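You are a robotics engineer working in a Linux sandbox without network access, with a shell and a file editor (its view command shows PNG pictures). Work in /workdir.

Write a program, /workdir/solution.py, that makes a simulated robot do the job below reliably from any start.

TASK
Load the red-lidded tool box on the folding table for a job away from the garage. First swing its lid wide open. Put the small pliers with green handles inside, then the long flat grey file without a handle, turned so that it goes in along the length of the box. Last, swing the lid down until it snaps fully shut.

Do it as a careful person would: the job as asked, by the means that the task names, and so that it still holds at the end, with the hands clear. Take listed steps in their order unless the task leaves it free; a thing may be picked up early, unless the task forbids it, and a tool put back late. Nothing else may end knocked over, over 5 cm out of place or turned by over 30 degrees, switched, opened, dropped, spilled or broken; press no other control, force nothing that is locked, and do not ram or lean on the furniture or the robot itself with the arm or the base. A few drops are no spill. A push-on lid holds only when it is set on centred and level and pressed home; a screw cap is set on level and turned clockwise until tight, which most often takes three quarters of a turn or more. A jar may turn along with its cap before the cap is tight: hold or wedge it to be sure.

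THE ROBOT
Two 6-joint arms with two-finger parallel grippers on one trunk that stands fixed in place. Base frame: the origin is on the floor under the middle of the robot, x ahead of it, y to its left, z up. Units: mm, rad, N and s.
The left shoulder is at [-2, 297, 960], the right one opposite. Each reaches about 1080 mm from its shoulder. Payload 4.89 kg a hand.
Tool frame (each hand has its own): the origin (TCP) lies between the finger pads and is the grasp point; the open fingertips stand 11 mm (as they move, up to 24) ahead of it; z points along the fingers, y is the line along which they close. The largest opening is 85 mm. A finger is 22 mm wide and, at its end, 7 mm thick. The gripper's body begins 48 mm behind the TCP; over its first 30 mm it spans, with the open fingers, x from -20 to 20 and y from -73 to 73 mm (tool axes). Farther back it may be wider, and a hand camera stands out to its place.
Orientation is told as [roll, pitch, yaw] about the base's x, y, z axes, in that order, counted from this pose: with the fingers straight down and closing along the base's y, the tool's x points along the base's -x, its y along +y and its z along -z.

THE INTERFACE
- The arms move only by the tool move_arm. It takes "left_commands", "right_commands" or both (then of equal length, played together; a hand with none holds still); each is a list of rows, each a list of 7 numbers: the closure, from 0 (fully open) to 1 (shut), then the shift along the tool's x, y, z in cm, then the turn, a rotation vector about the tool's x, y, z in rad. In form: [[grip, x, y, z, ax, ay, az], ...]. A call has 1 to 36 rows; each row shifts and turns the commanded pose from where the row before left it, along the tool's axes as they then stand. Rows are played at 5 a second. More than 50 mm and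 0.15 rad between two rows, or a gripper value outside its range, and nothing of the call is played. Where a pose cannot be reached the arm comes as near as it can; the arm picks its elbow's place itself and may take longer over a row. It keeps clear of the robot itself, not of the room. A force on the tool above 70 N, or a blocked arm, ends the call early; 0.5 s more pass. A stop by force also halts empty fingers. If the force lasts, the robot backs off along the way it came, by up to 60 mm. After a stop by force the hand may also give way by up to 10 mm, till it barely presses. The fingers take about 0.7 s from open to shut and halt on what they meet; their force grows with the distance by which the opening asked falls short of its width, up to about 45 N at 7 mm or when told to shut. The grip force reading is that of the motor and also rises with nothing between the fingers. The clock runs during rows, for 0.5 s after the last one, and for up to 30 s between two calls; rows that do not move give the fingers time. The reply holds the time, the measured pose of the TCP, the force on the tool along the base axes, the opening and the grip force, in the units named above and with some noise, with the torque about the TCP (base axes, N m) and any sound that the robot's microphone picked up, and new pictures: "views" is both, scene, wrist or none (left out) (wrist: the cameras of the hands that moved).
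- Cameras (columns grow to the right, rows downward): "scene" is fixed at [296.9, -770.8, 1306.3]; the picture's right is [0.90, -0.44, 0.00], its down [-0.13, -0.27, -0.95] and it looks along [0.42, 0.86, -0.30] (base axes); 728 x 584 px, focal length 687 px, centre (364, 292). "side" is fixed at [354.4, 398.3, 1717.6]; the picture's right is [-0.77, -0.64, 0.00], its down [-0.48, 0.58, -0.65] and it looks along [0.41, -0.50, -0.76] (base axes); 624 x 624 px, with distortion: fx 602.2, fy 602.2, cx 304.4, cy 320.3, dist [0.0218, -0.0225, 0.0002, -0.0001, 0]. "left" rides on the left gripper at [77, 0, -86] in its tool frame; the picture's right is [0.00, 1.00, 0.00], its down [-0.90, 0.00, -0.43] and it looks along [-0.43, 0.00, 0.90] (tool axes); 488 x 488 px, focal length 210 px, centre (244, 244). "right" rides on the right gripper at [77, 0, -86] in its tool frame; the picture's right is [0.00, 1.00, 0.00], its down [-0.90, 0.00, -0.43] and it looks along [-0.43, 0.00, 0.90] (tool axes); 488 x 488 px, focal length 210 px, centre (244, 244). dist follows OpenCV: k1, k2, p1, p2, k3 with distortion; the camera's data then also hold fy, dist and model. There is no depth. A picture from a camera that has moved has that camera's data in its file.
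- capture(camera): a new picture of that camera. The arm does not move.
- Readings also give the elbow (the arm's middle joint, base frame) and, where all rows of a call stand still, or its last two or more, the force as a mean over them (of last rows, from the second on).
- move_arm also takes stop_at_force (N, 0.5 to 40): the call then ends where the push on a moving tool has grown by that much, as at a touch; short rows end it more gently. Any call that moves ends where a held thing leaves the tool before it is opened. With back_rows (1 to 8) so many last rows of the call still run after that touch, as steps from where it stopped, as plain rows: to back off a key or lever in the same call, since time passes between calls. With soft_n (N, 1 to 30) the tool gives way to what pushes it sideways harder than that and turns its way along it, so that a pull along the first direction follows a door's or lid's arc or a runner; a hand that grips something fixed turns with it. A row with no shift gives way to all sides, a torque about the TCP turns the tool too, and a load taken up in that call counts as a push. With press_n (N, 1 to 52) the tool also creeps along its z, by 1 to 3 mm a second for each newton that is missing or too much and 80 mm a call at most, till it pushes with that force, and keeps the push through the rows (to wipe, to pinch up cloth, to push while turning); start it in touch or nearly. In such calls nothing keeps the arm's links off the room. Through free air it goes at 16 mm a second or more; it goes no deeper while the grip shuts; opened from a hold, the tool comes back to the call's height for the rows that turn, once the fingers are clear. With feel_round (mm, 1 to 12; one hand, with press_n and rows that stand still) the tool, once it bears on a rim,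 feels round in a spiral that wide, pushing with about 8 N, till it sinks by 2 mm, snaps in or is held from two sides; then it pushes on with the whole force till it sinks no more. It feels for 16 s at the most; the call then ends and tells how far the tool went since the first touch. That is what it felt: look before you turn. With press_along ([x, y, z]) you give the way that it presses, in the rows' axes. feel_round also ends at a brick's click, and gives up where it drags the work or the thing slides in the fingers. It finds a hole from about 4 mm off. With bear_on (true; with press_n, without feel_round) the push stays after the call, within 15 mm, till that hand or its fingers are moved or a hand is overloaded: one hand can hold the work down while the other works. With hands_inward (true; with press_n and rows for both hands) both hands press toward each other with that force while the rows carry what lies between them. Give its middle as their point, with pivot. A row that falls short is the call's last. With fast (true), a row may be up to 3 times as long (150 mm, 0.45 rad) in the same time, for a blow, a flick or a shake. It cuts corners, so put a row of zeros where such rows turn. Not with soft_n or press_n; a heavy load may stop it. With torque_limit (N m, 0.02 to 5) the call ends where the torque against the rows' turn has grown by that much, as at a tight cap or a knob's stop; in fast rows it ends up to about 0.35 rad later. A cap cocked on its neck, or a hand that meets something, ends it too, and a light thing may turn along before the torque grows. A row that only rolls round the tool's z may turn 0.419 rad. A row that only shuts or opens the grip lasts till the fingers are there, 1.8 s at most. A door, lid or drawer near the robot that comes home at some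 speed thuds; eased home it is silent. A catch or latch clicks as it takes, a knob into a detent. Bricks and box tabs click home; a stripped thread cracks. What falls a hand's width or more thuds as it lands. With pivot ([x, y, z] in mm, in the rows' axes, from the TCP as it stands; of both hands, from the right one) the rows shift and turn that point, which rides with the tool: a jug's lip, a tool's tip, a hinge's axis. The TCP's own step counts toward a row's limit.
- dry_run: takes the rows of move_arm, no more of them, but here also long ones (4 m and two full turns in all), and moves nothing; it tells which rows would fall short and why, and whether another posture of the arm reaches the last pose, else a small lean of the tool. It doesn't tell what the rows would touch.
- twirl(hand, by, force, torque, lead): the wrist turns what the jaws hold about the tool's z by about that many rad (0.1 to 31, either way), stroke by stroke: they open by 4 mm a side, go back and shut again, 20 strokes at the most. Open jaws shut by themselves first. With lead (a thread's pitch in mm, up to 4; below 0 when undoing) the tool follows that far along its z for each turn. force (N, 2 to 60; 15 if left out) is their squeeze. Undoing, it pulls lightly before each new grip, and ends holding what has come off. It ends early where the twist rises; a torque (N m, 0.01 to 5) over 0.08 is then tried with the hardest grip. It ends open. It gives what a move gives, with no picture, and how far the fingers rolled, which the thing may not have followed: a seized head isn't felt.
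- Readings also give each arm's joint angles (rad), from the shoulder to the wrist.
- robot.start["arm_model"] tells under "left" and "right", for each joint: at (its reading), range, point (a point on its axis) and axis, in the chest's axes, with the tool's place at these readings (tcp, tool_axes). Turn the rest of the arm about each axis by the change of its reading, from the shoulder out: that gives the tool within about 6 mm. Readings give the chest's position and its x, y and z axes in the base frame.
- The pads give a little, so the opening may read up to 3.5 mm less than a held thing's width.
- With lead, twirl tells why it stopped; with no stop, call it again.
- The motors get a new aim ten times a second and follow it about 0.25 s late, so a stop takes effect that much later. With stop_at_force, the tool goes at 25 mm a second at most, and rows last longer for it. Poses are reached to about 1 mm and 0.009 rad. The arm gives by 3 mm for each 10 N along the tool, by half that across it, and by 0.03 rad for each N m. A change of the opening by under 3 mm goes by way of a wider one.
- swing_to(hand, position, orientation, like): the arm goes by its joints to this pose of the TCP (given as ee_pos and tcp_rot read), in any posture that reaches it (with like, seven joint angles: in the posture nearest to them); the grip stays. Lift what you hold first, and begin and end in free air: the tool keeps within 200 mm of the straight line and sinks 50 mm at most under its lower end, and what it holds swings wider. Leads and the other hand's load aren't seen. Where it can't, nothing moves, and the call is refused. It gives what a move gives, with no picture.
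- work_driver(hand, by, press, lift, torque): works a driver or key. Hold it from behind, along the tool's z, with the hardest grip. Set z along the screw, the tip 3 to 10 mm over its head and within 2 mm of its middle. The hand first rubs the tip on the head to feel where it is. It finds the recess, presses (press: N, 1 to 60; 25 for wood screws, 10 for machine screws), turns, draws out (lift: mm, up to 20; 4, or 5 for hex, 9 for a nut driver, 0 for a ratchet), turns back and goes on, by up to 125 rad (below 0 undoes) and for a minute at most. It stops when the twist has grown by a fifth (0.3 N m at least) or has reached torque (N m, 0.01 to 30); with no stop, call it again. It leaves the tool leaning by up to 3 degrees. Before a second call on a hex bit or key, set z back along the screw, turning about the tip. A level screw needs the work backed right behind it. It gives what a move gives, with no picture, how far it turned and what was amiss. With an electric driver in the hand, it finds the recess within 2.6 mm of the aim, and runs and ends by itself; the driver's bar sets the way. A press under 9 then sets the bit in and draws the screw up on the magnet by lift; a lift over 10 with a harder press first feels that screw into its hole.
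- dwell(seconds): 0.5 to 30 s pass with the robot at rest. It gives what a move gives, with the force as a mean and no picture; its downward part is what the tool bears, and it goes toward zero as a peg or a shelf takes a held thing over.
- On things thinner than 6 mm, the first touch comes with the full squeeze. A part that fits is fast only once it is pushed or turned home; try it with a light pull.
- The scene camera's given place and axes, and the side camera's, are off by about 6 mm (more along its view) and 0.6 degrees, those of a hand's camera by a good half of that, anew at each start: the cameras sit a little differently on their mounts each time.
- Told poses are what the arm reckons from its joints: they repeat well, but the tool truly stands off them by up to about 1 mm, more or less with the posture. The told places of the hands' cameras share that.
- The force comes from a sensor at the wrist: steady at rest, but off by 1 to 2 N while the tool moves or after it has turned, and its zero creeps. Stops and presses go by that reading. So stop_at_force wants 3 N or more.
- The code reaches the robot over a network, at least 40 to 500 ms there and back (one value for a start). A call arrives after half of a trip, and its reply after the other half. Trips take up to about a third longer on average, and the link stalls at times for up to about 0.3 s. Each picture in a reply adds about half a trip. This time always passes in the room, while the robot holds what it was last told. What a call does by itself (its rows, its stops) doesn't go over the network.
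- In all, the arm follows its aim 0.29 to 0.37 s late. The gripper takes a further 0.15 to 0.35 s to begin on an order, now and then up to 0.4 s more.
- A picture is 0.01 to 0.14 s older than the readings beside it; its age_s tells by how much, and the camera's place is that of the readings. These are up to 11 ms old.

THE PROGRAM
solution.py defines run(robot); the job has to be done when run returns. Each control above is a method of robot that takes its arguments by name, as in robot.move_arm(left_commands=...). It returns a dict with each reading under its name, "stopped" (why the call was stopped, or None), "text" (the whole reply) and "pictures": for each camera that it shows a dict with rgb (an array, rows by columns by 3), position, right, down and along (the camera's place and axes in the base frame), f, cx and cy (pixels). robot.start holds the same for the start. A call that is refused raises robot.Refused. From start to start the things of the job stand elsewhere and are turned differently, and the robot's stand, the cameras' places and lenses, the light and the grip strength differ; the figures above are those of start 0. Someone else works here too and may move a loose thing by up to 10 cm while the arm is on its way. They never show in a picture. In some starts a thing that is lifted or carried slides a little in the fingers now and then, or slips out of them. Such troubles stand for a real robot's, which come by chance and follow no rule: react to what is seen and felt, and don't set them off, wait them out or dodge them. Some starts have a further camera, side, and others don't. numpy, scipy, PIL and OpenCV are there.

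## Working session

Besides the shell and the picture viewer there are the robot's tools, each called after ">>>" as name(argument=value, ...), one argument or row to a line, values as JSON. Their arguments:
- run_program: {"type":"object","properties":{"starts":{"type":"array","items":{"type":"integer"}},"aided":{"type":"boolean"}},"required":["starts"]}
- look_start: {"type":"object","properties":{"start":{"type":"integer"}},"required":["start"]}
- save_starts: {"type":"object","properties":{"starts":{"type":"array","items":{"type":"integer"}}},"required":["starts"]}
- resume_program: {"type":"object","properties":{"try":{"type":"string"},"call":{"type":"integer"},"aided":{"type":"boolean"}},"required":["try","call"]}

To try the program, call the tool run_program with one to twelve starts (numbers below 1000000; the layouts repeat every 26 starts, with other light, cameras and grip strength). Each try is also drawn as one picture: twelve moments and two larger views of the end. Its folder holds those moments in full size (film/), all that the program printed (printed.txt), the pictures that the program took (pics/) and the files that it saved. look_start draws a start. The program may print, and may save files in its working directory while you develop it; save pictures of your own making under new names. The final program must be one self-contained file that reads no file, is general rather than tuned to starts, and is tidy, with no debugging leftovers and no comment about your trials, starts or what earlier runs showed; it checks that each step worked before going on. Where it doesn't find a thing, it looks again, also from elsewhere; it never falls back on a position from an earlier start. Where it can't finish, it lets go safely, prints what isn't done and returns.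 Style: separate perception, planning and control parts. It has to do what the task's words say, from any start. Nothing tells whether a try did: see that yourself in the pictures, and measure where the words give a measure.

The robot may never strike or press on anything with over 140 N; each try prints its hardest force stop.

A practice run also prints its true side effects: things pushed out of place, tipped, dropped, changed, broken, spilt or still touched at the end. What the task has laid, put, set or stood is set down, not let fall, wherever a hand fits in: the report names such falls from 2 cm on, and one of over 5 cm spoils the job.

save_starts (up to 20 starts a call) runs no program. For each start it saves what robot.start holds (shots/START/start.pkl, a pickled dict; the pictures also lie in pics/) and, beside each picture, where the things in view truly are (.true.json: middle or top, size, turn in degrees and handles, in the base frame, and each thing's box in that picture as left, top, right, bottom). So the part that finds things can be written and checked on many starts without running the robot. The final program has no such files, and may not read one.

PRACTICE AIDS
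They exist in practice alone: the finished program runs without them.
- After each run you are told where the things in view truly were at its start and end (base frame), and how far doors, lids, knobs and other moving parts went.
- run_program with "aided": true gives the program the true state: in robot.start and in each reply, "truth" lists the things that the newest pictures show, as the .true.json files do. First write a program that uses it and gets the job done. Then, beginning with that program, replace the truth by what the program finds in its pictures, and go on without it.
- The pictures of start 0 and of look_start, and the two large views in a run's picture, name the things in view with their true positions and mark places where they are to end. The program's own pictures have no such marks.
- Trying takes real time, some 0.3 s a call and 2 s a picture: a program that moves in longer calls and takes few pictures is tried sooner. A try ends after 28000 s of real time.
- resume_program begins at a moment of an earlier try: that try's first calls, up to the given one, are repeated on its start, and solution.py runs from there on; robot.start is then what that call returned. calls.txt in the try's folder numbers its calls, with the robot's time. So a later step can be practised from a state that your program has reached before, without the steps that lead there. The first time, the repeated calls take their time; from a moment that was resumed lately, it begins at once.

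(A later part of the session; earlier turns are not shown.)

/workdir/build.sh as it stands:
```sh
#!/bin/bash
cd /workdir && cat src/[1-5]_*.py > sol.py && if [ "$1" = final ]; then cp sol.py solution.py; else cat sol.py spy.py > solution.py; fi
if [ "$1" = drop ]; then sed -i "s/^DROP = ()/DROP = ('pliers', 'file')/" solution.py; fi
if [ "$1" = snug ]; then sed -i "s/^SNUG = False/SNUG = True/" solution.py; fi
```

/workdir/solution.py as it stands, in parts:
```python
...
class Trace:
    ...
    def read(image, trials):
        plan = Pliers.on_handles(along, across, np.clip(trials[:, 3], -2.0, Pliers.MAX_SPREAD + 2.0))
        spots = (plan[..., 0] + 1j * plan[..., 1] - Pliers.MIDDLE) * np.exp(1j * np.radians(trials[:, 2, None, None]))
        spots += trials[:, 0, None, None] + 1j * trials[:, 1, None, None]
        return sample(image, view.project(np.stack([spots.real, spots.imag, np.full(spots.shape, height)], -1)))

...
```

```bash
cd /workdir && cat src/2_perception.py; cat spy.py; cat t39.py
```

```text
# ======================================================================================
# Perception
# ======================================================================================

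def sample(image, pixels):
    """Values of an image at pixels given as [..., (column, row)]; zero outside it."""
    flat = np.clip(pixels, -1e4, 1e4).astype(np.float32).reshape(-1, 2)
    padded = np.zeros((-(-len(flat) // 1024) * 1024, 2), np.float32)
    padded[:len(flat)] = flat
    values = cv2.remap(image, padded.reshape(-1, 1024, 2), None, cv2.INTER_LINEAR)
    return values.ravel()[:len(flat)].reshape(pixels.shape[:-1])


def blur(image, sigma):
    return cv2.GaussianBlur(image, (0, 0), sigma)


class Mount:
    """How a camera truly sits: its shift and turn from the told pose, in its own axes."""
    SPREAD = np.array([2.5, 2.5, 5.0, 0.004, 0.004, 0.004])

    def __init__(self):
        self.error = np.zeros(6)
        self.brightest = None
        self.calibrated = False

    def calibrate(self, view):
        """Fit the mount to the open finger pads, which stay dark while the background changes."""
        self.brightest = view.grey if self.brightest is None else np.maximum(self.brightest, view.grey)
        half, tip = view.opening / 2.0, tip_reach(view.opening)
        edges = [((10, half + 1.5, tip - 2.5), (10, half + 5.0, tip - 2.5), (0, 0, 1), 6),
                 ((5, half, tip), (-5, half, tip), (0, -1, 0), 8),
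                 ((-11, half, tip - 7), (-11, half, tip - 30), (0, -1, 0), 12)]
        points, normals = [], []
        for mirror, (start, end, outward, count) in itertools.product(((1, -1, 1), (1, 1, 1)), edges):
            line = view.tool.to_base(np.linspace(start, end, count) * mirror)
            run = view.project(line[-1]) - view.project(line[0])
            normal = np.array([run[1], -run[0]]) / np.linalg.norm(run)
            away = view.project(line[0] + view.tool.axes @ np.multiply(outward, mirror)) - view.project(line[0])
            points.append(line)
            normals.append(np.tile(normal * np.sign(normal @ away), (count, 1)))
        points, normals = np.concatenate(points), np.concatenate(normals)
        traces = [Trace(-self.brightest, lambda error: view.project(points, error), normals, 1.0)]
        error = np.r_[self.best_shift(view, points, normals), np.zeros(3)]
        for reach in (4, 2, 2):
            error, agreement = pull_to_edges(error, np.zeros(6), self.SPREAD, traces, reach)
        if agreement > 0.7:
            self.error, self.calibrated = error, True

    def best_shift(self, view, points, normals):
        """The camera's shift that puts most points on an edge from dark to light."""
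        shifts = grid(between(-12.0, 12.0, 0.75), between(-12.0, 12.0, 0.75), between(-18.0, 18.0, 3.0))
        pixels = view.project(points - (shifts @ view.told.axes.T)[:, None], np.zeros(6))
        shade = np.log(self.brightest + 12.0)
        rise = np.maximum(sample(shade, pixels + 1.5 * normals) - sample(shade, pixels - 1.5 * normals), 0.0)
        return shifts[np.argmax((rise / (rise + 0.15)).mean(1) - 0.003 * ((shifts / self.SPREAD[:3]) ** 2).sum(1))]


class View:
    """A picture with its camera. That of a hand also has the hand's pose and opening."""

    def __init__(self, picture, mount=None, tool=None, opening=None):
        self.picture, self.tool, self.opening = picture, tool, opening
        self.mount = mount or Mount()
        axes = np.stack([picture[key] for key in ("right", "down", "along")], 1)
        self.told = Pose(np.asarray(picture["position"], float), Rotation.from_matrix(axes).as_matrix())
        self.focal = np.array([picture["f"], picture.get("fy", picture["f"])], float)
        self.centre = np.array([picture["cx"], picture["cy"]], float) - 0.5
        self.shape = picture["rgb"].shape[:2]

    def pose(self, error=None):
        error = self.mount.error if error is None else error
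        return Pose(self.told.to_base(error[:3]), self.told.axes @ turn(error[3:]))

    def depth(self, points):
        return self.pose().to_local(points)[..., 2]

    def project(self, points, error=None):
        local = self.pose(error).to_local(points)
        flat = local[..., :2] / np.maximum(local[..., 2:], 1e-3)
        if self.picture.get("dist") is not None:
            k1, k2, _, _, k3 = self.picture["dist"]
            square = np.minimum((flat ** 2).sum(-1, keepdims=True), 1.0)
            flat = flat * (1.0 + square * (k1 + square * (k2 + square * k3)))
        return flat * self.focal + self.centre

    def rays(self, pixels):
        flat = (np.asarray(pixels, float) - self.centre) / self.focal
        return np.concatenate([flat, np.ones_like(flat[..., :1])], -1) @ self.pose().axes.T

    def on_level(self, pixels, z):
        """Where the rays through pixels meet a level plane; far away where they do not."""
        origin, rays = self.pose().position, self.rays(pixels)
        return origin + rays * (z - origin[2]) / np.minimum(rays[..., 2:], -1e-3)

    @cached_property
    def colours(self):
        """The red, green and blue planes, with the colour cast taken out."""
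        rgb = self.picture["rgb"][..., :3].astype(np.float32)
        high, low = rgb.max(2), rgb.min(2)
        plain = rgb[(high > 50) & (high < 250) & (high - low < 0.35 * high)]
        if len(plain) > 500:
            cast = np.median(plain / plain.mean(1, keepdims=True), 0)
            rgb = np.minimum(rgb / cast, 255.0 / cast.max())
        return cv2.split(rgb)

    @cached_property
    def grey(self):
        return self.picture["rgb"][..., :3].astype(np.float32).mean(2)

    @cached_property
    def shade(self):
        """Brightness on a scale where a contrast is the same in light and in shadow."""
        return np.log(self.grey + 12.0)

    @cached_property
    def warmth(self):
        red, _, blue = self.colours
        return np.log(red + 12.0) - np.log(blue + 12.0)

    @cached_property
    def redness(self):
        red, green, blue = self.colours
        return red - green - np.abs(green - blue)

    @cached_property
    def red_share(self):
        """Redness in per cent of the light that there is, so the same in light and in shadow."""
        return 100.0 * blur(self.redness, 0.6) / blur(self.colours[0] + 20.0, 0.6)

    @cached_property
    def is_red(self):
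        return np.clip((blur(self.red_share, 0.8) - 10.0) / 12.0, 0.0, 1.0)

    @cached_property
    def is_teal(self):
        red, green, blue = (blur(plane, 0.7) for plane in self.colours)
        tealness = np.minimum(green, blue + 6.0) - red - np.maximum(blue - green, 0.0)
        return np.clip((tealness / (green + 20.0) - 0.05) / 0.10, 0.0, 1.0)

    @cached_property
    def is_busy(self):
        """High at edges and on the speckled floor, low on the bare table."""
        smooth = blur(self.shade, 0.7)
        slope = np.hypot(cv2.Sobel(smooth, -1, 1, 0), cv2.Sobel(smooth, -1, 0, 1)) / 8.0
        return np.clip((slope - 0.02) / 0.05, 0.0, 1.0)

    @cached_property
    def uncovered(self):
        """One where the camera's own hand is not in the way."""
        rows, columns = np.indices(self.shape)
        free = (np.minimum(rows, columns) > 1) & (rows < self.shape[0] - 2) & (columns < self.shape[1] - 2)
        if self.tool is not None:
            half, tip = self.opening / 2.0, tip_reach(self.opening)
            margin = 3.0 if self.mount.calibrated else 9.0
            for side in (-1, 1):
                outer, inner, palm = self.project(self.tool.to_base(
                    [(10, side * (half + 8), tip - 2), (-11, side * half, tip), (16, 0, -48)]))
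                skyline = outer[1] - margin + 0.42 * np.maximum(side * (columns - outer[0]), 0.0)
                free &= (rows < skyline) | (side * (columns - inner[0]) < -margin)
                free &= rows < palm[1] - margin
        return free.astype(np.float32)

    def cover(self, points):
        """One where the convex hull of points lies in the picture."""
        mask = np.zeros(self.shape, np.float32)
        ahead = points[self.depth(points) > 5.0]
        if len(ahead) > 2:
            cv2.fillConvexPoly(mask, cv2.convexHull(np.round(self.project(ahead)).astype(np.int32)), 1.0)
        return mask

    def surface(self, box, inside):
        """One where the picture shows the box's floor and the foot of its walls, or else the level round it."""
        if inside:
            shown = self.cover(box.outline(-box.WALL, box.FLOOR))
            if not box.holds(self.pose().position):
                shown *= self.cover(box.outline(-box.WALL, box.RIM))
        else:
            shown = 1.0 - self.cover(np.concatenate([box.outline(2.0, box.RIM), box.outline(-box.TAPER, 0.0)]))
        return self.uncovered * shown * (1.0 - self.cover(box.lid_frame.to_base(box.lid_shell())))


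# ---- fitting ---------------------------------------------------------------------------

@dataclass
class Trace:
    """Points on a model's outline in an image whose values fall along their normals."""
    image: np.ndarray
    locate: object
    normals: np.ndarray
    noise: float


def steepest_fall(image, pixels, normals, reach):
    """How far along its normal from each pixel the image falls fastest, and by how much."""
    steps = np.arange(-reach - 1.0, reach + 1.01, 0.25)
    profile = sample(image, pixels[:, None] + steps[:, None] * normals[:, None])
    fall, steps = profile[:, :-8] - profile[:, 8:], steps[4:-4]
    strength = fall.max(1)
    weight = np.maximum(fall - 0.6 * strength[:, None], 0.0) * (np.abs(steps - steps[fall.argmax(1), None]) < 2.0)
    return (weight * steps).sum(1) / (weight.sum(1) + 1e-9), strength


def pull_to_edges(numbers, prior, spread, traces, reach):
    """Fit a model's numbers to the edges within reach. Also gives the share of points that agree."""
    targets = []
    for trace in traces:
        pixels = trace.locate(numbers)
        offset, strength = steepest_fall(trace.image, pixels, trace.normals, reach)
        targets.append(((pixels * trace.normals).sum(1) + offset, strength > 12.0))

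    def misses(trial):
        return [((trace.locate(trial) * trace.normals).sum(1) - target)[found]
                for trace, (target, found) in zip(traces, targets)]

    def residuals(trial):
        scale = reach / 4.0
        tempered = [np.sign(miss) * scale * np.sqrt(np.log1p((miss / scale) ** 2)) / trace.noise
                    for trace, miss in zip(traces, misses(trial))]
        return np.concatenate(tempered + [(trial - prior) / spread])

    numbers = least_squares(residuals, numbers, x_scale=spread, max_nfev=20).x
    agreeing = sum((np.abs(miss) < trace.noise).sum() for trace, miss in zip(traces, misses(numbers)))
    return numbers, agreeing / max(sum(len(trace.normals) for trace in traces), 1)


def climb(score, start, spread, rounds=8, count=150):
    """The numbers near start with the best score, by a cross-entropy search, and that score."""
    random = np.random.default_rng(0)
    best, spread = np.asarray(start, float), np.asarray(spread, float)
    for _ in range(rounds):
        trials = np.vstack([best, best + spread * random.standard_normal((count, len(best)))])
        elite = trials[np.argsort(-score(trials))[:count // 10]]
        best, spread = elite.mean(0), 0.3 * spread + 0.7 * elite.std(0)
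    return best, float(score(best[None])[0])


def blobs(mask, least_area, most):
    """The pixels of the largest patches of a mask."""
    _, labels, stats, _ = cv2.connectedComponentsWithStats(mask.astype(np.uint8))
    areas = stats[1:, cv2.CC_STAT_AREA]
    return [np.argwhere(labels == index + 1)[:, ::-1] for index in np.argsort(-areas)[:most]
            if areas[index] >= least_area]


# ---- the box ---------------------------------------------------------------------------

def lid_overlap(views, trials):
    """For each set of box numbers, the overlap over the union of the lid and all red, summed over views."""
    corners = grid((-1, 1), (-1, 1), (-1, 1)) * (Box.LID_HALF - 3.0) + Box.LID_MIDDLE
    points = np.array([Box(*numbers).lid_frame.to_base(corners) for numbers in trials])
    scores = np.zeros(len(trials))
    for view in views:
        red, shown = view.is_red[::4, ::4] * view.uncovered[::4, ::4], view.uncovered[::4, ::4]
        other, all_red = shown - red, red.sum() + 1.0
        for index, pixels in enumerate(np.clip(view.project(points) / 4.0, -1e3, 1e3)):
            lid = cv2.fillConvexPoly(np.zeros_like(red), cv2.convexHull(np.round(pixels).astype(np.int32)), 1.0)
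            scores[index] += np.vdot(lid, red) / (all_red + np.vdot(lid, other))
    return scores


def silhouette(view, box, shell):
    """Points along the outline of a convex part of the lid, and their outward normals in the picture."""
    shell = shell[view.depth(box.lid_frame.to_base(shell)) > 20.0]
    points, normals = [], []
    if len(shell) > 2:
        pixels = view.project(box.lid_frame.to_base(shell))
        hull = cv2.convexHull(pixels.astype(np.float32), returnPoints=False)[:, 0]
        for first, second in zip(hull, np.roll(hull, -1)):
            run = pixels[second] - pixels[first]
            count = int(min(np.linalg.norm(run) / 5.0 + 0.6, 100))
            points += [shell[first] + (shell[second] - shell[first]) * (k + 0.5) / count for k in range(count)]
            normals += [np.array([run[1], -run[0]]) / max(np.linalg.norm(run), 1e-9)] * count
    return np.reshape(points, (-1, 3)), np.reshape(normals, (-1, 2))


def plate_edges(view, box):
    """Points on the upright edges of the latch plates, and their normals away from the red."""
    inner, outer = Box.PLATE_EDGES
    points = grid([Box.LID_FRONT], (-outer, -inner, inner, outer), np.linspace(7.0, 19.0, 5))
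    middles = points * (1, 0, 1) + np.sign(points) * (0, (inner + outer) / 2.0, 0)
    normals = view.project(box.lid_frame.to_base(middles)) - view.project(box.lid_frame.to_base(points))
    return points, normals / np.linalg.norm(normals, axis=1, keepdims=True)


def lid_trace(view, box, fine):
    """The edges of the red lid in a view, less its fittings, its glaring top and what the hand covers."""
    shell = Box.lid_shell()
    from_below = view.pose().position[2] < box.table + box.RIM
    if from_below:  # The body hides all of a shut lid that lies under the line of sight to its seam.
        eye = box.lid_frame.to_local(view.pose().position)
        shell = shell[shell[:, 0] < Box.LID_FRONT + Box.LID_CORNER]
        hidden = shell[0, 2] + (shell[:, 0] - Box.LID_FRONT) * eye[2] / (eye[0] - Box.LID_FRONT)
        shell[:, 2] = np.maximum(shell[:, 2], hidden)
    points, normals = silhouette(view, box, shell)
    aside = np.abs(points[:, 1])
    fittings = (points[:, 0] < -200.0) & (points[:, 2] < 30.0) & ((aside < 42.0) | (np.abs(aside - 112.0) < 32.0))
    keep = ~fittings & ~(from_below & (points[:, 2] > 35.0))
    points, normals = points[keep], normals[keep]
    if from_below:
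        points, normals = map(np.concatenate, zip((points, normals), plate_edges(view, box)))
< truncated lines 304-351 >
...one."""
    box, agreement = fit_box([view], last, (20, 20, 0.01, 5, 10))
    if agreement < 0.65:
        box, agreement = fit_box([view], find_box_again([view], last), (20, 20, 0.01, 5, 10))
    if box.lid > Box.LID_BALANCE:
        box, agreement = fit_box([view], replace(box, lid=Box.LID_STOP), (20, 20, 0.01, 5, 0.001))
        box = replace(box, lid=Box.LID_STOP)
    return box if agreement > 0.55 else None


# ---- the tools -------------------------------------------------------------------------

def find_pliers(view, box, inside, near, radius):
    """The pliers within radius of a point, by their two green sleeves, and how sure that is."""
    level = box.table + (box.FLOOR if inside else 0.0)
    height = level + Pliers.THICKNESS / 2.0 + 1.0
    surface = view.surface(box, inside)
    on_sleeve = grid(between(29, 105, 6), (-3.5, 0.0, 3.5), [0])
    beside = np.concatenate([grid(between(29, 105, 6), (-8.5, 8.5), [0]), grid((15, 20, 114, 119), (-2, 2), [0])])
    along, across = np.concatenate([on_sleeve, beside]).T[:2]
    weights = np.r_[np.full(len(on_sleeve), 0.25 / len(on_sleeve)), np.full(len(beside), -0.25 / len(beside))]
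    field = (2.0 * view.is_teal - 1.0) * surface

    def read(image, trials):
        plan = Pliers.on_handles(along, across, np.clip(trials[:, 3], -2.0, Pliers.MAX_SPREAD + 2.0))
        spots = (plan[..., 0] + 1j * plan[..., 1] - Pliers.MIDDLE) * np.exp(1j * np.radians(trials[:, 2, None, None]))
        spots += trials[:, 0, None, None] + 1j * trials[:, 1, None, None]
        return sample(image, view.project(np.stack([spots.real, spots.imag, np.full(spots.shape, height)], -1)))

    def score(trials):
        return (read(field, trials) @ weights).sum(1)

    found = []
    for patch in blobs(view.is_teal * surface > 0.5, 15, 6):
        spots = view.on_level(patch, height)[:, :2]
        middle = spots.mean(0)
        if np.linalg.norm(middle - near[:2]) > radius:
            continue
        axis = np.linalg.eigh(np.cov(spots.T))[1][:, 1]
        for way in (axis, -axis):
            yaw, normal = np.degrees(np.arctan2(way[1], way[0])), np.array([-way[1], way[0]])
            seeds = np.array([(*(middle - side * normal * (14.0 + 0.58 * spread) - slide * way),
                               yaw - side * (2.0 + spread / 2.0), spread)
                              for side in (-1, 0, 1) for spread in range(0, 29, 4) for slide in (-25, -12, 0, 12, 25)])
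            found.append(climb(score, seeds[int(np.argmax(score(seeds)))], (3, 3, 4, 3), rounds=12))
    if not found:
        return None, 0.0
    numbers, match = max(found, key=lambda result: result[1])
    shown = float(read(surface, numbers[None]).mean())
    joint = numbers[:2] - Pliers.MIDDLE * about("z", numbers[2])[:2, 0]
    pliers = Pliers(*joint, level, wrap(numbers[2]), float(np.clip(numbers[3], 0.0, Pliers.MAX_SPREAD)))
    return pliers, match / max(shown, 0.4)


def scan_for_blade(view, layers, level, centre, radius, step, yaws):
    """The best match of a smooth strip of the blade's size that is lower in tone than its ground."""
    count = int((radius + 0.6 * File.BLADE) / step)
    offsets = step * np.arange(-count, count + 1)
    xs, ys = np.meshgrid(centre[0] + offsets, centre[1] + offsets)
    pixels = view.project(np.stack([xs, ys, np.full(xs.shape, level + File.THICKNESS)], -1))
    sheet = np.dstack([sample(image, pixels) for image in (view.shade, view.is_busy, *layers)])
    too_far = np.hypot(*np.meshgrid(offsets, offsets)) > radius
    inner, outer = round((File.WIDTH / 2.0 - 2.2) / step), round((File.WIDTH / 2.0 + 1.8) / step)

    def lengthwise(image, length):
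        """The mean along the rows over that length."""
        return cv2.blur(image, (2 * round(length / 2.0 / step) + 1, 1), borderType=cv2.BORDER_CONSTANT)

    def at_edges(image, rows):
        """The values that many rows to one side and to the other."""
        return np.stack([np.roll(image, rows, 0), np.roll(image, -rows, 0)])

    best = (-1.0, None)
    for yaw in yaws:
        warp = cv2.getRotationMatrix2D((count, count), float(yaw), 1.0)
        shade, busy, tone, ground, wall = cv2.split(lengthwise(cv2.warpAffine(sheet, warp, xs.shape), 10.0))
        contrasts = np.maximum(at_edges(tone, outer) - at_edges(tone, inner), 0.0)
        unevenness = cv2.morphologyEx(shade, cv2.MORPH_GRADIENT, np.ones((2 * round(6.0 / step) + 1, 1)))
        smoothness = (1.0 - busy) * np.clip((0.3 - unevenness) / 0.15, 0.0, 1.0)
        # Along a wall the blade lies in its shadow, and only the open edge shows: that has to be the clearer.
        walled = (at_edges(wall, outer) > 0.5) & (at_edges(ground, inner) > 0.99)
        shown = (walled | (at_edges(ground, outer) > 0.99)).all(0).astype(np.float32)
        both, one = contrasts.min(0), (contrasts * walled[::-1]).max(0)
        evidence = shown * np.maximum(smoothness * both / (both + 0.04), one / (one + 0.25))
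        on_blade = lengthwise(evidence, File.BLADE)
        past_ends = 1.3 * lengthwise(evidence, 1.3 * File.BLADE) - on_blade
        match = (on_blade - past_ends) / np.maximum(lengthwise(shown, File.BLADE), 0.7)
        match[too_far] = -1.0
        _, top, _, spot = cv2.minMaxLoc(match)
        if top > best[0]:
            shift = about("z", yaw)[:2, :2] @ ((np.array(spot) - count) * step)
            best = (top, File(*(centre[:2] + shift), level, float(yaw)))
    return best[::-1]


def slide_to_ends(view, surface, file):
    """The file moved along itself to where the two square ends of its blade show best."""
    length = int(File.BLADE)
    lines = grid(np.arange(-length, length + 1), (-17.0, -9.0, 9.0, 17.0), [File.THICKNESS]).reshape(-1, 4, 3)
    pixels, window = view.project(file.frame.to_base(lines)), np.ones((5, 1))
    change = cv2.morphologyEx(sample(view.shade, pixels), cv2.MORPH_GRADIENT, window)
    change *= cv2.erode(sample(surface, pixels), window) > 0.99
    # An end crosses both lines on the blade; the edge of a shadow also crosses those beside it.
    ends = np.maximum(change[:, 1:3].min(1) - change[:, ::3].mean(1), 0.0)
    ends = cv2.dilate(ends / (ends + 0.1), window)[:, 0]
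    slides = np.arange(length + 1) - length // 2
    score = np.convolve(ends[:-length] + ends[length:], np.full(9, 1 / 9), "same") - 0.002 * np.abs(slides)
    return file.moved(slides[np.argmax(score)] * file.frame.axes[:, 0])


def find_file(view, box, inside, near, radius):
    """The file within radius of a point, by the long edges of its blade, and how sure that is."""
    level = box.table + (box.FLOOR if inside else 0.0)
    surface = view.surface(box, inside) * (cv2.dilate(view.is_teal, np.ones((5, 5))) < 0.8)
    # The blade is warmer in colour than its ground.
    if inside:  # It is lighter than the floor if it lies flat, and darker if it leans.
        tones, wall = (-view.shade - 1.5 * view.warmth, view.shade), np.zeros_like(surface)
    else:  # It is darker than the table, except in the shade by the box.
        tones = (view.shade - 3.0 * view.warmth, view.shade - 10.0 * view.warmth)
        wall = view.cover(box.outline(8.0, 0.0))
    slant = 42.0 if inside else 90.0  # It is longer than the box is wide.
    found = []
    for tone in tones:
        yaws = box.yaw + 90.0 + np.arange(-slant, slant, 1.5)
        rough, _ = scan_for_blade(view, (tone, surface, wall), level, near, radius, 2.0, yaws)
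        yaws = rough.yaw + np.arange(-1.5, 1.51, 0.3)
        found.append(scan_for_blade(view, (tone, surface, wall), level, rough.frame.position, 14.0, 0.5, yaws))
    file, sureness = max(found, key=lambda result: result[1])
    return slide_to_ends(view, surface, file), sureness


# Each finder with the sureness that counts. One sleeve is enough for pliers: they may stand on edge.
FINDERS = {Pliers: (find_pliers, 0.35), File: (find_file, 0.57)}


def find_tool(kind, view, box, inside, near, radius, strictness=1.0):
    """The tool of that kind in the box or on the table, if the view shows it surely enough."""
    finder, least = FINDERS[kind]
    tool, sureness = finder(view, box, inside, near, radius)
    return tool if sureness > strictness * least and box.holds(tool.middle) == inside else None


class Clutter:
    """What a view tells of the ground round a tool: 0 where it is bare, 1 on other things and off its edge."""
    UNSEEN = 0.25

    def __init__(self, view, box, tool, others):
        self.view, self.level = view, tool.level
        surface = view.surface(box, box.holds(tool.middle))
        self.image = view.is_busy * surface + self.UNSEEN * (1.0 - surface)
        for other in others:
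            self.image = np.maximum(self.image, view.cover(other.body))
        self.own = cKDTree(tool.body[:, :2])

    def at(self, points):
        """The mean over points, those on the tool itself counting as bare."""
        pixels = self.view.project(np.c_[points[:, :2], np.full(len(points), self.level + 2.0)])
        values = sample(self.image - self.UNSEEN, pixels) + self.UNSEEN
        return float(np.mean(values * (self.own.query(points[:, :2])[0] > 5.0)))


DROP = ()
SNUG = False
_run = run
def run(robot):
    import pickle, traceback, sys
    calls = []
    out = open('log.txt', 'w')
    class Spy:
        start = robot.start
        Refused = robot.Refused
        def __getattr__(self, name):
            def call(**kw):
                who = '/'.join(f.name for f in traceback.extract_stack()[:-1] if f.name not in ('run', 'attempt', '<lambda>', '<module>', 'play', 'ask', 'call', '_run_module_as_main', '_run_code', 'move', 'look'))[-70:]
                try:
                    r = getattr(robot, name)(**kw)
                except robot.Refused as e:
                    calls.append((name, kw, 'REFUSED ' + str(e))); print(len(calls), who, 'REFUSED', e, file=out); raise
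                calls.append((name, kw, dict(r)))
                side = next((k[:-9] for k in kw if k.endswith('_commands')), None)
                if name == 'move_arm':
                    print(len(calls), who, f"t={r['clock']} {side[0]} n={len(kw[side+'_commands'])} p={r[side+'_ee_pos']} F={r[side+'_force']} o={r[side+'_opening']}", (r['stopped'] or '')[:90], [l for l in r['text'].split('\n') if 'heard' in l] or '', file=out)
                else:
                    print(len(calls), who, name, r['text'][:200].replace('\n', ' | ') if name == 'dry_run' else '', file=out)
                return r
            return call
    global find_tool, measure_box
    np.set_printoptions(suppress=True, precision=1)
    def truth(name):
        t = calls[-1][2].get('truth')
        t = t['things'] if isinstance(t, dict) else t
        return next((x for x in t or [] if x['name'] == name), None)
    def find_tool(kind, view, box, inside, near, radius, strictness=1.0):
        tool, q = FINDERS[kind][0](view, box, inside, near, radius); least = round(strictness * FINDERS[kind][1], 2)
        t = truth('small pliers' if kind is Pliers else 'flat file')
        err = ''
        if t and tool:
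            d = (tool.frame.position - t['centre']) @ about('z', t['yaw']) - ((-40, -4.5, 0) if kind is Pliers else (-25, 0, 0))
            err = f"err {d[:2]} {wrap(2 * (tool.yaw - t['yaw'])) / 2:.1f}"
        print(f"   SEE {kind.NAME} in={inside} q={q:.2f}/{least}", tool and (tool.middle[:2], round(tool.yaw)), err, file=out)
        return tool if q > least and box.holds(tool.middle) == inside else None
    _measure = measure_box
    def measure_box(view, last):
        b = _measure(view, last)
        t, l = truth('tool box'), truth('tool box lid')
        err = ''
        if b and t and l:
            T = Box((t['centre'][0] + l['pivot'][0] - 105.5) / 2, (t['centre'][1] + l['pivot'][1]) / 2, 740, t['yaw'] + 90, l['now'])
            tab = lambda x: x.lid_frame.to_base(Box.TAB)
            err = f"err {b.numbers - T.numbers} tab {tab(b) - tab(T)} | old {(last.numbers - T.numbers)[:4]} tab {tab(replace(last, lid=T.lid)) - tab(T)}"
        print('   BOX', b and b.numbers, err, file=out)
        return b
    if DROP:
        rng = np.random.default_rng(int(abs(robot.start['left_ee_pos'][0] * 1000)))
        _carry, dropped = Job.carry, set()
        def carry(self, hand, tool, grasp, placement):
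            if type(tool) in dropped or tool.NAME not in DROP:
                return _carry(self, hand, tool, grasp, placement)
            dropped.add(type(tool))
            lifted, top, *across = plan_carry(tool, grasp, placement, self.box)
            off = np.array([rng.uniform(-75, -35) - self.box.frame.to_local(placement.tool.middle)[0], rng.uniform(-15, 15), 0])
            end = Pose(across[-1].position + off, about('z', rng.uniform(-8, 8)) @ across[-1].axes)
            try:
                hand.move(lifted, step=8.0)
                hand.move(top, across[0], end, step=hand.LOADED_STEP)
                hand.set_opening(tool.WIDTH + 9)
            finally:
                self.last_seen[type(tool)] = hand.pose.position
            raise Setback('TEST DROP')
        Job.carry = carry
    if SNUG:
        _fetch, left = Job.fetch, [2]
        def fetch(self, hand, tool, clutter):
            x, y, _ = self.box.frame.to_local(tool.middle)
            if not isinstance(tool, File) or not left[0] or x > -117:
                left[0] *= not isinstance(tool, File)
                return _fetch(self, hand, tool, clutter)
            left[0] -= 1
            goal = tool.moved(self.box.frame.axes[:, 0] * (-113 - x), wrap(4 * (self.box.yaw - tool.yaw)) / 4)
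            for press, end in plan_drags(tool, goal, self.box)[:8]:
                if hand.can_reach(hover_over(self.box, press), press, end):
                    return self.drag_clear(hand, tool, goal, press, end)
            print('no snug drag')
        Job.fetch = fetch
    try:
        _run(Spy())
    finally:
        out.close()
        pickle.dump((dict(robot.start), calls), open('calls.pkl', 'wb'))
from rp import *
import glob, os
for d in sorted(sum((glob.glob('runs/'+p) for p in sys.argv[1:]),[])):
    run=os.path.basename(d)
    if not os.path.exists(d+'/calls.pkl'): continue
    s,c=load(run); who=[l.split()[1] for l in open(d+'/log.txt') if l[0].isdigit()]
    out=[]; z0=None
    for i,(w,(n,kw,r)) in enumerate(zip(who,c)):
        if isinstance(r,str) or n!='move_arm': continue
        side=next(k[:-9] for k in kw if k.endswith('_commands'))
        o=r[side+'_opening']; p=np.array(r[side+'_ee_pos']); z=p[2]
        if w.endswith('close_round/set_opening') and o>5 and 'aid/take' not in w:
            z0=z; p0=p; o0=o; out.append(f"{'P' if o<18 else 'DEEP' if 'aid' in w else 'F'}"); inside=z>766.8 and o>18 or z>769
        elif z0 and 'carry' in w and o<5 and not w.endswith('touch'): out[-1]+=f' OUT@{z-z0:.0f},{np.linalg.norm((p-p0)[:2]):.0f}'; z0=None
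        elif z0 and w.endswith('set_down/touch'): out[-1]+=f' {z-z0-(0 if inside else 5):+.1f} (o{o-o0:+.1f})'; z0=None
    if out: print(run,' | '.join(out))
```

```bash
cd /workdir && ./build.sh && python -c "import ast;ast.parse(open('solution.py').read())"
```

```text
(no output)
```

>>> run_program(
  starts=[90,95,59,76,63,93],
  aided=true,
)

```text
start 90: the program ran to its end; ended at 235 s after 88 calls; force stops 0; side effects: none; picture: runs/027_start90/film.png
truly, at the start (base frame, mm): tool box lid middle [773.0, -152.0, 907.0], turned to -0.0 degrees (shut 0.0, open 105.0); small pliers middle [672.0, 113.0, 746.0], turned 113.0 degrees; tool box middle [775.0, -152.0, 802.0], turned -90.0 degrees; flat file middle [579.0, 47.0, 742.0], turned -95.0 degrees
truly, at the end (base frame, mm): tool box lid middle [776.0, -150.0, 907.0], turned to -0.0 degrees (shut 0.0, open 105.0); small pliers middle [805.0, -103.0, 751.0], turned 92.0 degrees; tool box middle [778.0, -150.0, 802.0], turned -90.0 degrees; flat file middle [759.0, -178.0, 747.0], turned -90.0 degrees
truly, parts that move: tool box lid turns from 0 (shut) to 105 (open) degrees: -0 at the start, -0 to 105 on the way, -0 at the end; small pliers handle turns from 0 (shut) to -28 (open) degrees: 0 at the start, -1 to 0 on the way, -1 at the end; circlip pliers handle turns from 0 (shut) to -28 (open) degrees: -0 at the start, -0 to -0 on the way, -0 at the end; grinding disc turns from 0 (shut) to 360 (open) degrees: -0 at the start, -0 to -0 on the way, -0 at the end; locking pliers lever turns from 0 (shut) to -25 (open) degrees: -0 at the start, -0 to -0 on the way, -0 at the end
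The box is loaded and shut.

start 95: the program ran to its end; ended at 309 s after 120 calls; force stops 0; side effects: none; picture: runs/027_start95/film.png
truly, at the start (base frame, mm): tool box lid middle [803.0, -122.0, 907.0], turned to -0.0 degrees (shut 0.0, open 105.0); small pliers middle [722.0, 163.0, 746.0], turned 113.0 degrees; tool box middle [804.0, -122.0, 801.0], turned -89.0 degrees; flat file middle [630.0, 60.0, 742.0], turned -100.0 degrees
truly, at the end (base frame, mm): tool box lid middle [804.0, -121.0, 907.0], turned to -0.0 degrees (shut 0.0, open 105.0); small pliers middle [833.0, -28.0, 750.0], turned 92.0 degrees; tool box middle [805.0, -121.0, 801.0], turned -89.0 degrees; flat file middle [792.0, -131.0, 746.0], turned -89.0 degrees
truly, parts that move: tool box lid turns from 0 (shut) to 105 (open) degrees: -0 at the start, -0 to 105 on the way, -0 at the end; small pliers handle turns from 0 (shut) to -28 (open) degrees: 0 at the start, -1.4 to 0 on the way, -1 at the end; grinding disc turns from 0 (shut) to 360 (open) degrees: -0 at the start, -0 to -0 on the way, -0 at the end; locking pliers lever turns from 0 (shut) to -25 (open) degrees: -0 at the start, -0 to -0 on the way, -0 at the end; circlip pliers handle turns from 0 (shut) to -28 (open) degrees: -0 at the start, -0 to -0 on the way, -0 at the end
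Trying to lay the pliers in the box: what the left hand held has left its fingers.
The box is loaded and shut.

start 59: the program ran to its end; ended at 242 s after 90 calls; force stops 0; side effects: none; picture: runs/027_start59/film.png
truly, at the start (base frame, mm): tool box lid middle [773.0, -53.0, 907.0], turned to -0.0 degrees (shut 0.0, open 105.0); small pliers middle [672.0, 213.0, 746.0], turned 113.0 degrees; tool box middle [775.0, -53.0, 802.0], turned -90.0 degrees; flat file middle [601.0, 253.0, 742.0], turned -91.0 degrees
truly, at the end (base frame, mm): tool box lid middle [776.0, -54.0, 907.0], turned to -0.0 degrees (shut 0.0, open 105.0); small pliers middle [809.0, -8.0, 751.0], turned 91.0 degrees; tool box middle [778.0, -54.0, 802.0], turned -90.0 degrees; flat file middle [762.0, -82.0, 747.0], turned -90.0 degrees
truly, parts that move: tool box lid turns from 0 (shut) to 105 (open) degrees: -0 at the start, -0 to 105 on the way, -0 at the end; small pliers handle turns from 0 (shut) to -28 (open) degrees: 0 at the start, -1.1 to 0 on the way, -1.1 at the end; circlip pliers handle turns from 0 (shut) to -28 (open) degrees: -0 at the start, -0 to -0 on the way, -0 at the end; grinding disc turns from 0 (shut) to 360 (open) degrees: -0 at the start, -0 to -0 on the way, -0 at the end; locking pliers lever turns from 0 (shut) to -25 (open) degrees: -0 at the start, -0 to -0 on the way, -0 at the end
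The box is loaded and shut.

start 76: the program ran to its end; ended at 237 s after 91 calls; force stops 0; side effects: none; picture: runs/027_start76/film.png
truly, at the start (base frame, mm): tool box lid middle [823.0, -103.0, 907.0], turned to -0.0 degrees (shut 0.0, open 105.0); small pliers middle [722.0, 163.0, 746.0], turned 113.0 degrees; tool box middle [825.0, -103.0, 802.0], turned -90.0 degrees; flat file middle [626.0, 255.0, 742.0], turned 85.0 degrees
truly, at the end (base frame, mm): tool box lid middle [825.0, -101.0, 907.0], turned to -0.0 degrees (shut 0.0, open 105.0); small pliers middle [854.0, -53.0, 751.0], turned 89.0 degrees; tool box middle [826.0, -101.0, 802.0], turned -91.0 degrees; flat file middle [807.0, -75.0, 747.0], turned 89.0 degrees
truly, parts that move: tool box lid turns from 0 (shut) to 105 (open) degrees: -0 at the start, -0 to 105 on the way, -0 at the end; small pliers handle turns from 0 (shut) to -28 (open) degrees: 0 at the start, -1.6 to 0 on the way, -1 at the end; circlip pliers handle turns from 0 (shut) to -28 (open) degrees: -0 at the start, -0 to -0 on the way, -0 at the end; grinding disc turns from 0 (shut) to 360 (open) degrees: -0 at the start, -0 to -0 on the way, -0 at the end; locking pliers lever turns from 0 (shut) to -25 (open) degrees: -0 at the start, -0 to -0 on the way, -0 at the end; lighter key slides from 0 (shut) to 3 (open) mm: -0 at the start, -0 to -0 on the way, -0 at the end
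The box is loaded and shut.

start 63: the program ran to its end; ended at 275 s after 100 calls; force stops 0; side effects: none; picture: runs/027_start63/film.png
truly, at the start (base frame, mm): tool box lid middle [773.0, -102.0, 907.0], turned to -0.0 degrees (shut 0.0, open 105.0); small pliers middle [672.0, 163.0, 746.0], turned 113.0 degrees; tool box middle [775.0, -102.0, 802.0], turned -90.0 degrees; flat file middle [596.0, -44.0, 742.0], turned -105.0 degrees
truly, at the end (base frame, mm): tool box lid middle [775.0, -100.0, 907.0], turned to -0.0 degrees (shut 0.0, open 105.0); small pliers middle [807.0, -51.0, 751.0], turned 91.0 degrees; tool box middle [777.0, -100.0, 802.0], turned -90.0 degrees; flat file middle [764.0, -125.0, 747.0], turned -90.0 degrees
truly, parts that move: tool box lid turns from 0 (shut) to 105 (open) degrees: -0 at the start, -0 to 105 on the way, -0 at the end; small pliers handle turns from 0 (shut) to -28 (open) degrees: 0 at the start, -1 to 0 on the way, -0.8 at the end; circlip pliers handle turns from 0 (shut) to -28 (open) degrees: -0 at the start, -0 to -0 on the way, -0 at the end; grinding disc turns from 0 (shut) to 360 (open) degrees: -0 at the start, -0 to -0 on the way, -0 at the end; locking pliers lever turns from 0 (shut) to -25 (open) degrees: -0 at the start, -0 to -0 on the way, -0 at the end
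The box is loaded and shut.

start 93: the program ran to its end; ended at 237 s after 98 calls; force stops 0; side effects: none; picture: runs/027_start93/film.png
truly, at the start (base frame, mm): tool box lid middle [760.0, -180.0, 907.0], turned to -0.0 degrees (shut 0.0, open 105.0); small pliers middle [672.0, 113.0, 746.0], turned 113.0 degrees; tool box middle [761.0, -180.0, 801.0], turned -87.0 degrees; flat file middle [631.0, 9.0, 742.0], turned -91.0 degrees
truly, at the end (base frame, mm): tool box lid middle [761.0, -183.0, 907.0], turned to -0.0 degrees (shut 0.0, open 105.0); small pliers middle [786.0, -88.0, 750.0], turned 94.0 degrees; tool box middle [762.0, -183.0, 801.0], turned -87.0 degrees; flat file middle [750.0, -195.0, 746.0], turned -87.0 degrees
truly, parts that move: tool box lid turns from 0 (shut) to 105 (open) degrees: -0 at the start, -0 to 105 on the way, -0 at the end; small pliers handle turns from 0 (shut) to -28 (open) degrees: 0 at the start, -0.7 to 0 on the way, -0 at the end; grinding disc turns from 0 (shut) to 360 (open) degrees: -0 at the start, -0 to -0 on the way, -0 at the end; locking pliers lever turns from 0 (shut) to -25 (open) degrees: -0 at the start, -0 to -0 on the way, -0 at the end; circlip pliers handle turns from 0 (shut) to -28 (open) degrees: -0 at the start, -0 to -0 on the way, -0 at the end
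The box is loaded and shut.
```

```bash
cd /workdir && python t39.py '027*'; head -20 runs/027_start95/log.txt | cut -c1-220; echo; grep -n "SEE\|BOX" runs/027_start95/log.txt | cut -c1-200
```

```text
027_start59 P -0.3 (o+0.0) | DEEP -0.2 (o+0.0)
027_start63 P +4.8 (o+0.0) | DEEP -0.2 (o+0.0)
027_start76 P +4.6 (o+0.0) | DEEP -0.5 (o+0.0)
027_start90 P +1.7 (o+0.0) | DEEP -0.8 (o+0.0)
027_start93 P +3.9 (o+0.0) | DEEP -1.1 (o+0.0)
027_start95 P OUT@161,23 | P +1.3 (o+0.0) | DEEP -0.8 (o+0.0)
1 calibrate/look_from t=2.8 l n=7 p=[379.9, 380.6, 1249.8] F=[-1.7, -0.6, 0.4] o=85.2  
2 calibrate/look_from capture 
3 calibrate/look_from t=5.5 l n=7 p=[379.4, 379.8, 1250.0] F=[-0.7, 0.4, -1.1] o=85.2  
4 calibrate/look_from capture 
5 calibrate/park t=9.5 l n=10 p=[380.8, 379.8, 1249.6] F=[-0.7, -0.3, -0.1] o=85.2  
6 calibrate/look_from t=11.9 r n=8 p=[379.7, -380.2, 1250.2] F=[0.7, -0.2, 0.7] o=85.2  
7 calibrate/look_from capture 
8 calibrate/look_from t=14.7 r n=7 p=[380.9, -380.2, 1250.2] F=[1.0, 1.3, -0.3] o=85.2  
9 calibrate/look_from capture 
10 calibrate/park t=17.9 r n=10 p=[379.4, -379.2, 1249.9] F=[-1.1, -0.4, -0.3] o=85.2  
11 locate_box/look_from t=22.9 r n=11 p=[632.3, -132.1, 1144.1] F=[-0.3, 0.6, -0.2] o=85.2  
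12 locate_box/look_from capture 
13 locate_box/look_from t=27.8 r n=8 p=[607.6, -126.6, 989.7] F=[-2.5, 1.2, 0.1] o=85.2  
14 locate_box/look_from capture 
15 locate_box/look_from t=34.6 r n=6 p=[603.9, -127.1, 892.1] F=[-3.8, 1.3, -0.7] o=85.2  
16 locate_box/look_from capture 
   SEE pliers in=False q=0.84/0.35 (array([717.5, 191.4]), 113) err [ 1.9 -2.2] -0.2
   SEE file in=False q=0.91/0.57 (array([635.3,  85. ]), 79) err [-0.5  0.9] -0.8
17 open_lid/swing_lid/check_from_tab/check_box/look_from t=48.4 r n=2 p=[602.1, -125.9, 892.2] F=[-3.5, 1.1, 0.0] o=85.2  
18 open_lid/swing_lid/check_from_tab/check_box/look_from capture 

17:   SEE pliers in=False q=0.84/0.35 (array([717.5, 191.4]), 113) err [ 1.9 -2.2] -0.2
18:   SEE file in=False q=0.91/0.57 (array([635.3,  85. ]), 79) err [-0.5  0.9] -0.8
21:   BOX [ 804.1 -121.8  740.4    1.2   -0. ] err [-0.2 -0.8  0.4  0.2 -0. ] tab [-0.2 -1.2  0.3] | old [-0.2 -0.8  0.4  0.2] tab [-0.2 -1.2  0.4]
29:   BOX [ 805.2 -120.7  740.4    1.3  105. ] err [ 2.  -0.7  0.4  0.3  0. ] tab [2.  0.2 0.4] | old [ 0.8 -1.8  0.4  0.2] tab [ 0.8 -1.2  0.4]
34:   SEE pliers in=False q=0.99/0.35 (array([715.5, 189.1]), 113) err [0.6 0.1] 0.1
39:   SEE pliers in=False q=0.95/0.24 (array([714.4, 192.8]), 114) err [ 4.4 -1.7] 1.3
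51:   BOX [ 805.7 -119.6  740.4    1.   105. ] err [2.4 0.4 0.4 0.  0. ] tab [2.4 0.5 0.4] | old [ 2.  -0.7  0.4  0.3] tab [2.  0.2 0.4]
54:   BOX [ 805.1 -121.2  740.4    1.4  105. ] err [ 1.9 -1.2  0.4  0.4  0. ] tab [ 1.9 -0.1  0.4] | old [ 2.  -0.7  0.4  0.3] tab [2.  0.2 0.4]
59:   SEE pliers in=True q=0.00/0.35 None 
60:   SEE pliers in=False q=0.99/0.35 (array([708.9, 202.9]), 106) err [1.  1.6] -0.8
65:   SEE pliers in=False q=0.95/0.24 (array([708.3, 203.5]), 107) err [1.7 1.4] -0.4
80:   SEE pliers in=True q=0.86/0.24 (array([834.1,  -1.3]), 92) err [ 1.5 -0.7] 0.1
84:   SEE file in=False q=0.91/0.57 (array([634.3,  85.2]), 80) err [-0.5 -0.1] -0.3
94:   SEE file in=False q=0.89/0.57 (array([619.4, 100.6]), 85) err [-0.7 -0.8] 0.1
101:   SEE file in=False q=0.78/0.4 (array([621.3, 101. ]), 86) err [-1.2  1. ] 0.7
124:   SEE file in=True q=0.74/0.4 (array([ 790.3, -106.5]), 92) err [-0.5  0.7] 1.0
127:   BOX [ 806.6 -119.4  740.4    1.   105. ] err [ 3.4  0.6  0.4 -0.   0. ] tab [3.4 0.5 0.4] | old [ 1.9 -1.2  0.4  0.4] tab [ 1.9 -0.1  0.4]
130:   BOX [ 805.8 -121.1  740.4    1.4  105. ] err [ 2.6 -1.1  0.4  0.4  0. ] tab [ 2.6 -0.1  0.4] | old [ 1.9 -1.2  0.4  0.4] tab [ 1.9 -0.1  0.4]
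138:   BOX [ 805.5 -119.6  740.4    0.9   -0. ] err [ 0.3 -0.1  0.4 -0.1 -0. ] tab [0.3 0.1 0.3] | old [ 0.6 -1.6  0.4  0.4] tab [ 0.6 -2.3  0.4]
```

View /workdir/runs/027_start95/film.png

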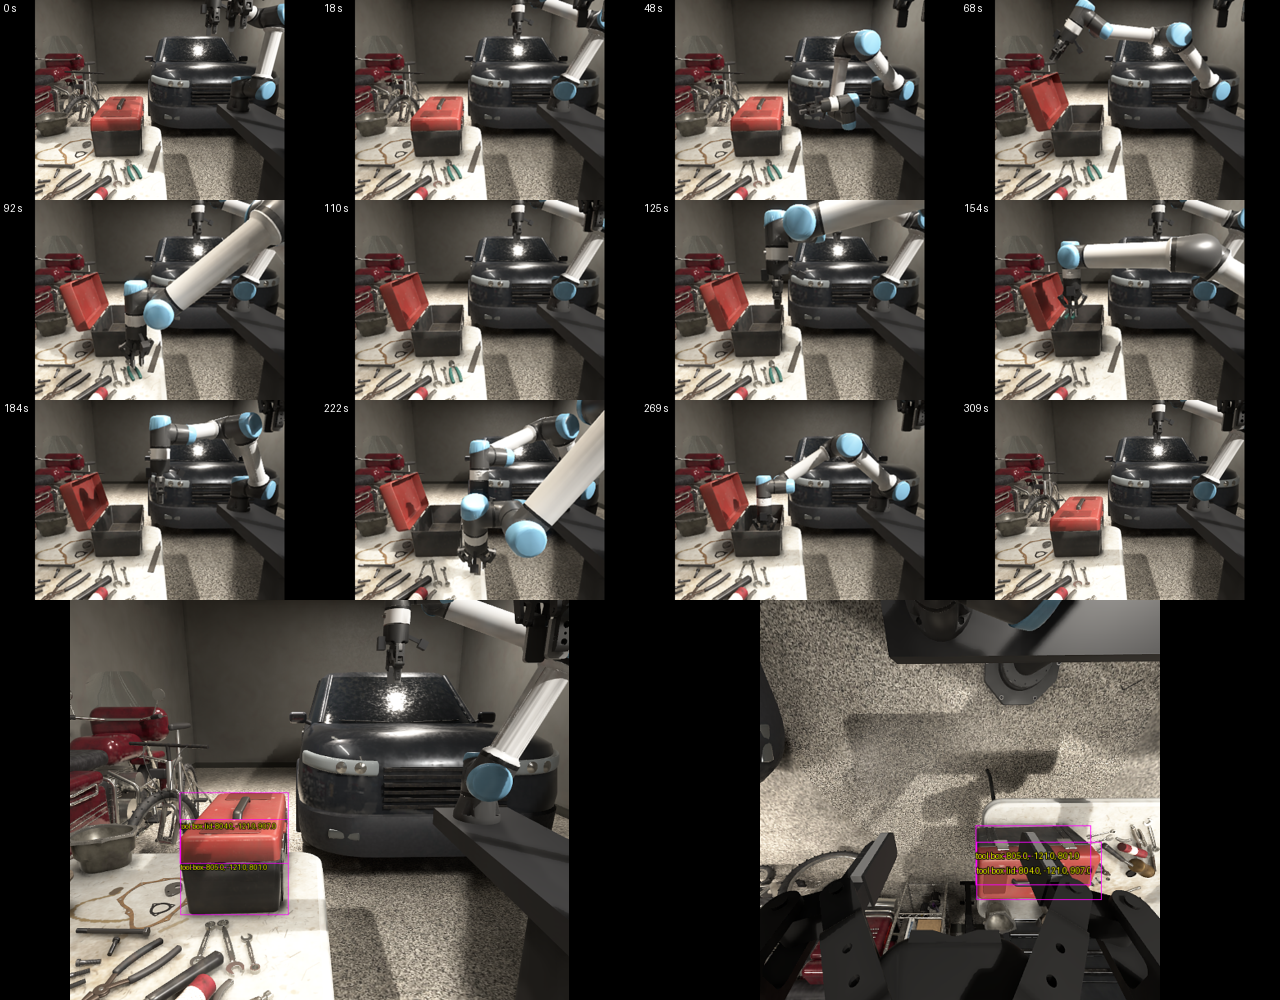

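```bash
cd /workdir && rm -rf src_v27 && cp -r src src_v27 && ./build.sh final && awk 'length>120' solution.py; python - <<'E'
import ast,re,collections
s=open('solution.py').read(); t=ast.parse(s)
names=set()
for n in ast.walk(t):
    if isinstance(n,(ast.FunctionDef,ast.ClassDef)): names.add(n.name)
    if isinstance(n,ast.Name) and isinstance(n.ctx,ast.Store): names.add(n.id)
    if isinstance(n,ast.Attribute) and isinstance(n.ctx,ast.Store): names.add(n.attr)
    if isinstance(n,ast.alias): names.add((n.asname or n.name))
    if isinstance(n,ast.arg): names.add(n.arg)
c=collections.Counter(re.findall(r'\w+',s))
print([n for n in names if c[n]<2])
print(re.findall(r'open\(|truth|pickle|imwrite|sleep',s))
E
wc -l solution.py; md5sum solution.py
```

```text
[]
['open(']
1570 solution.py
b8a54dccc71a80d94aade0a352e60da1  solution.py
```

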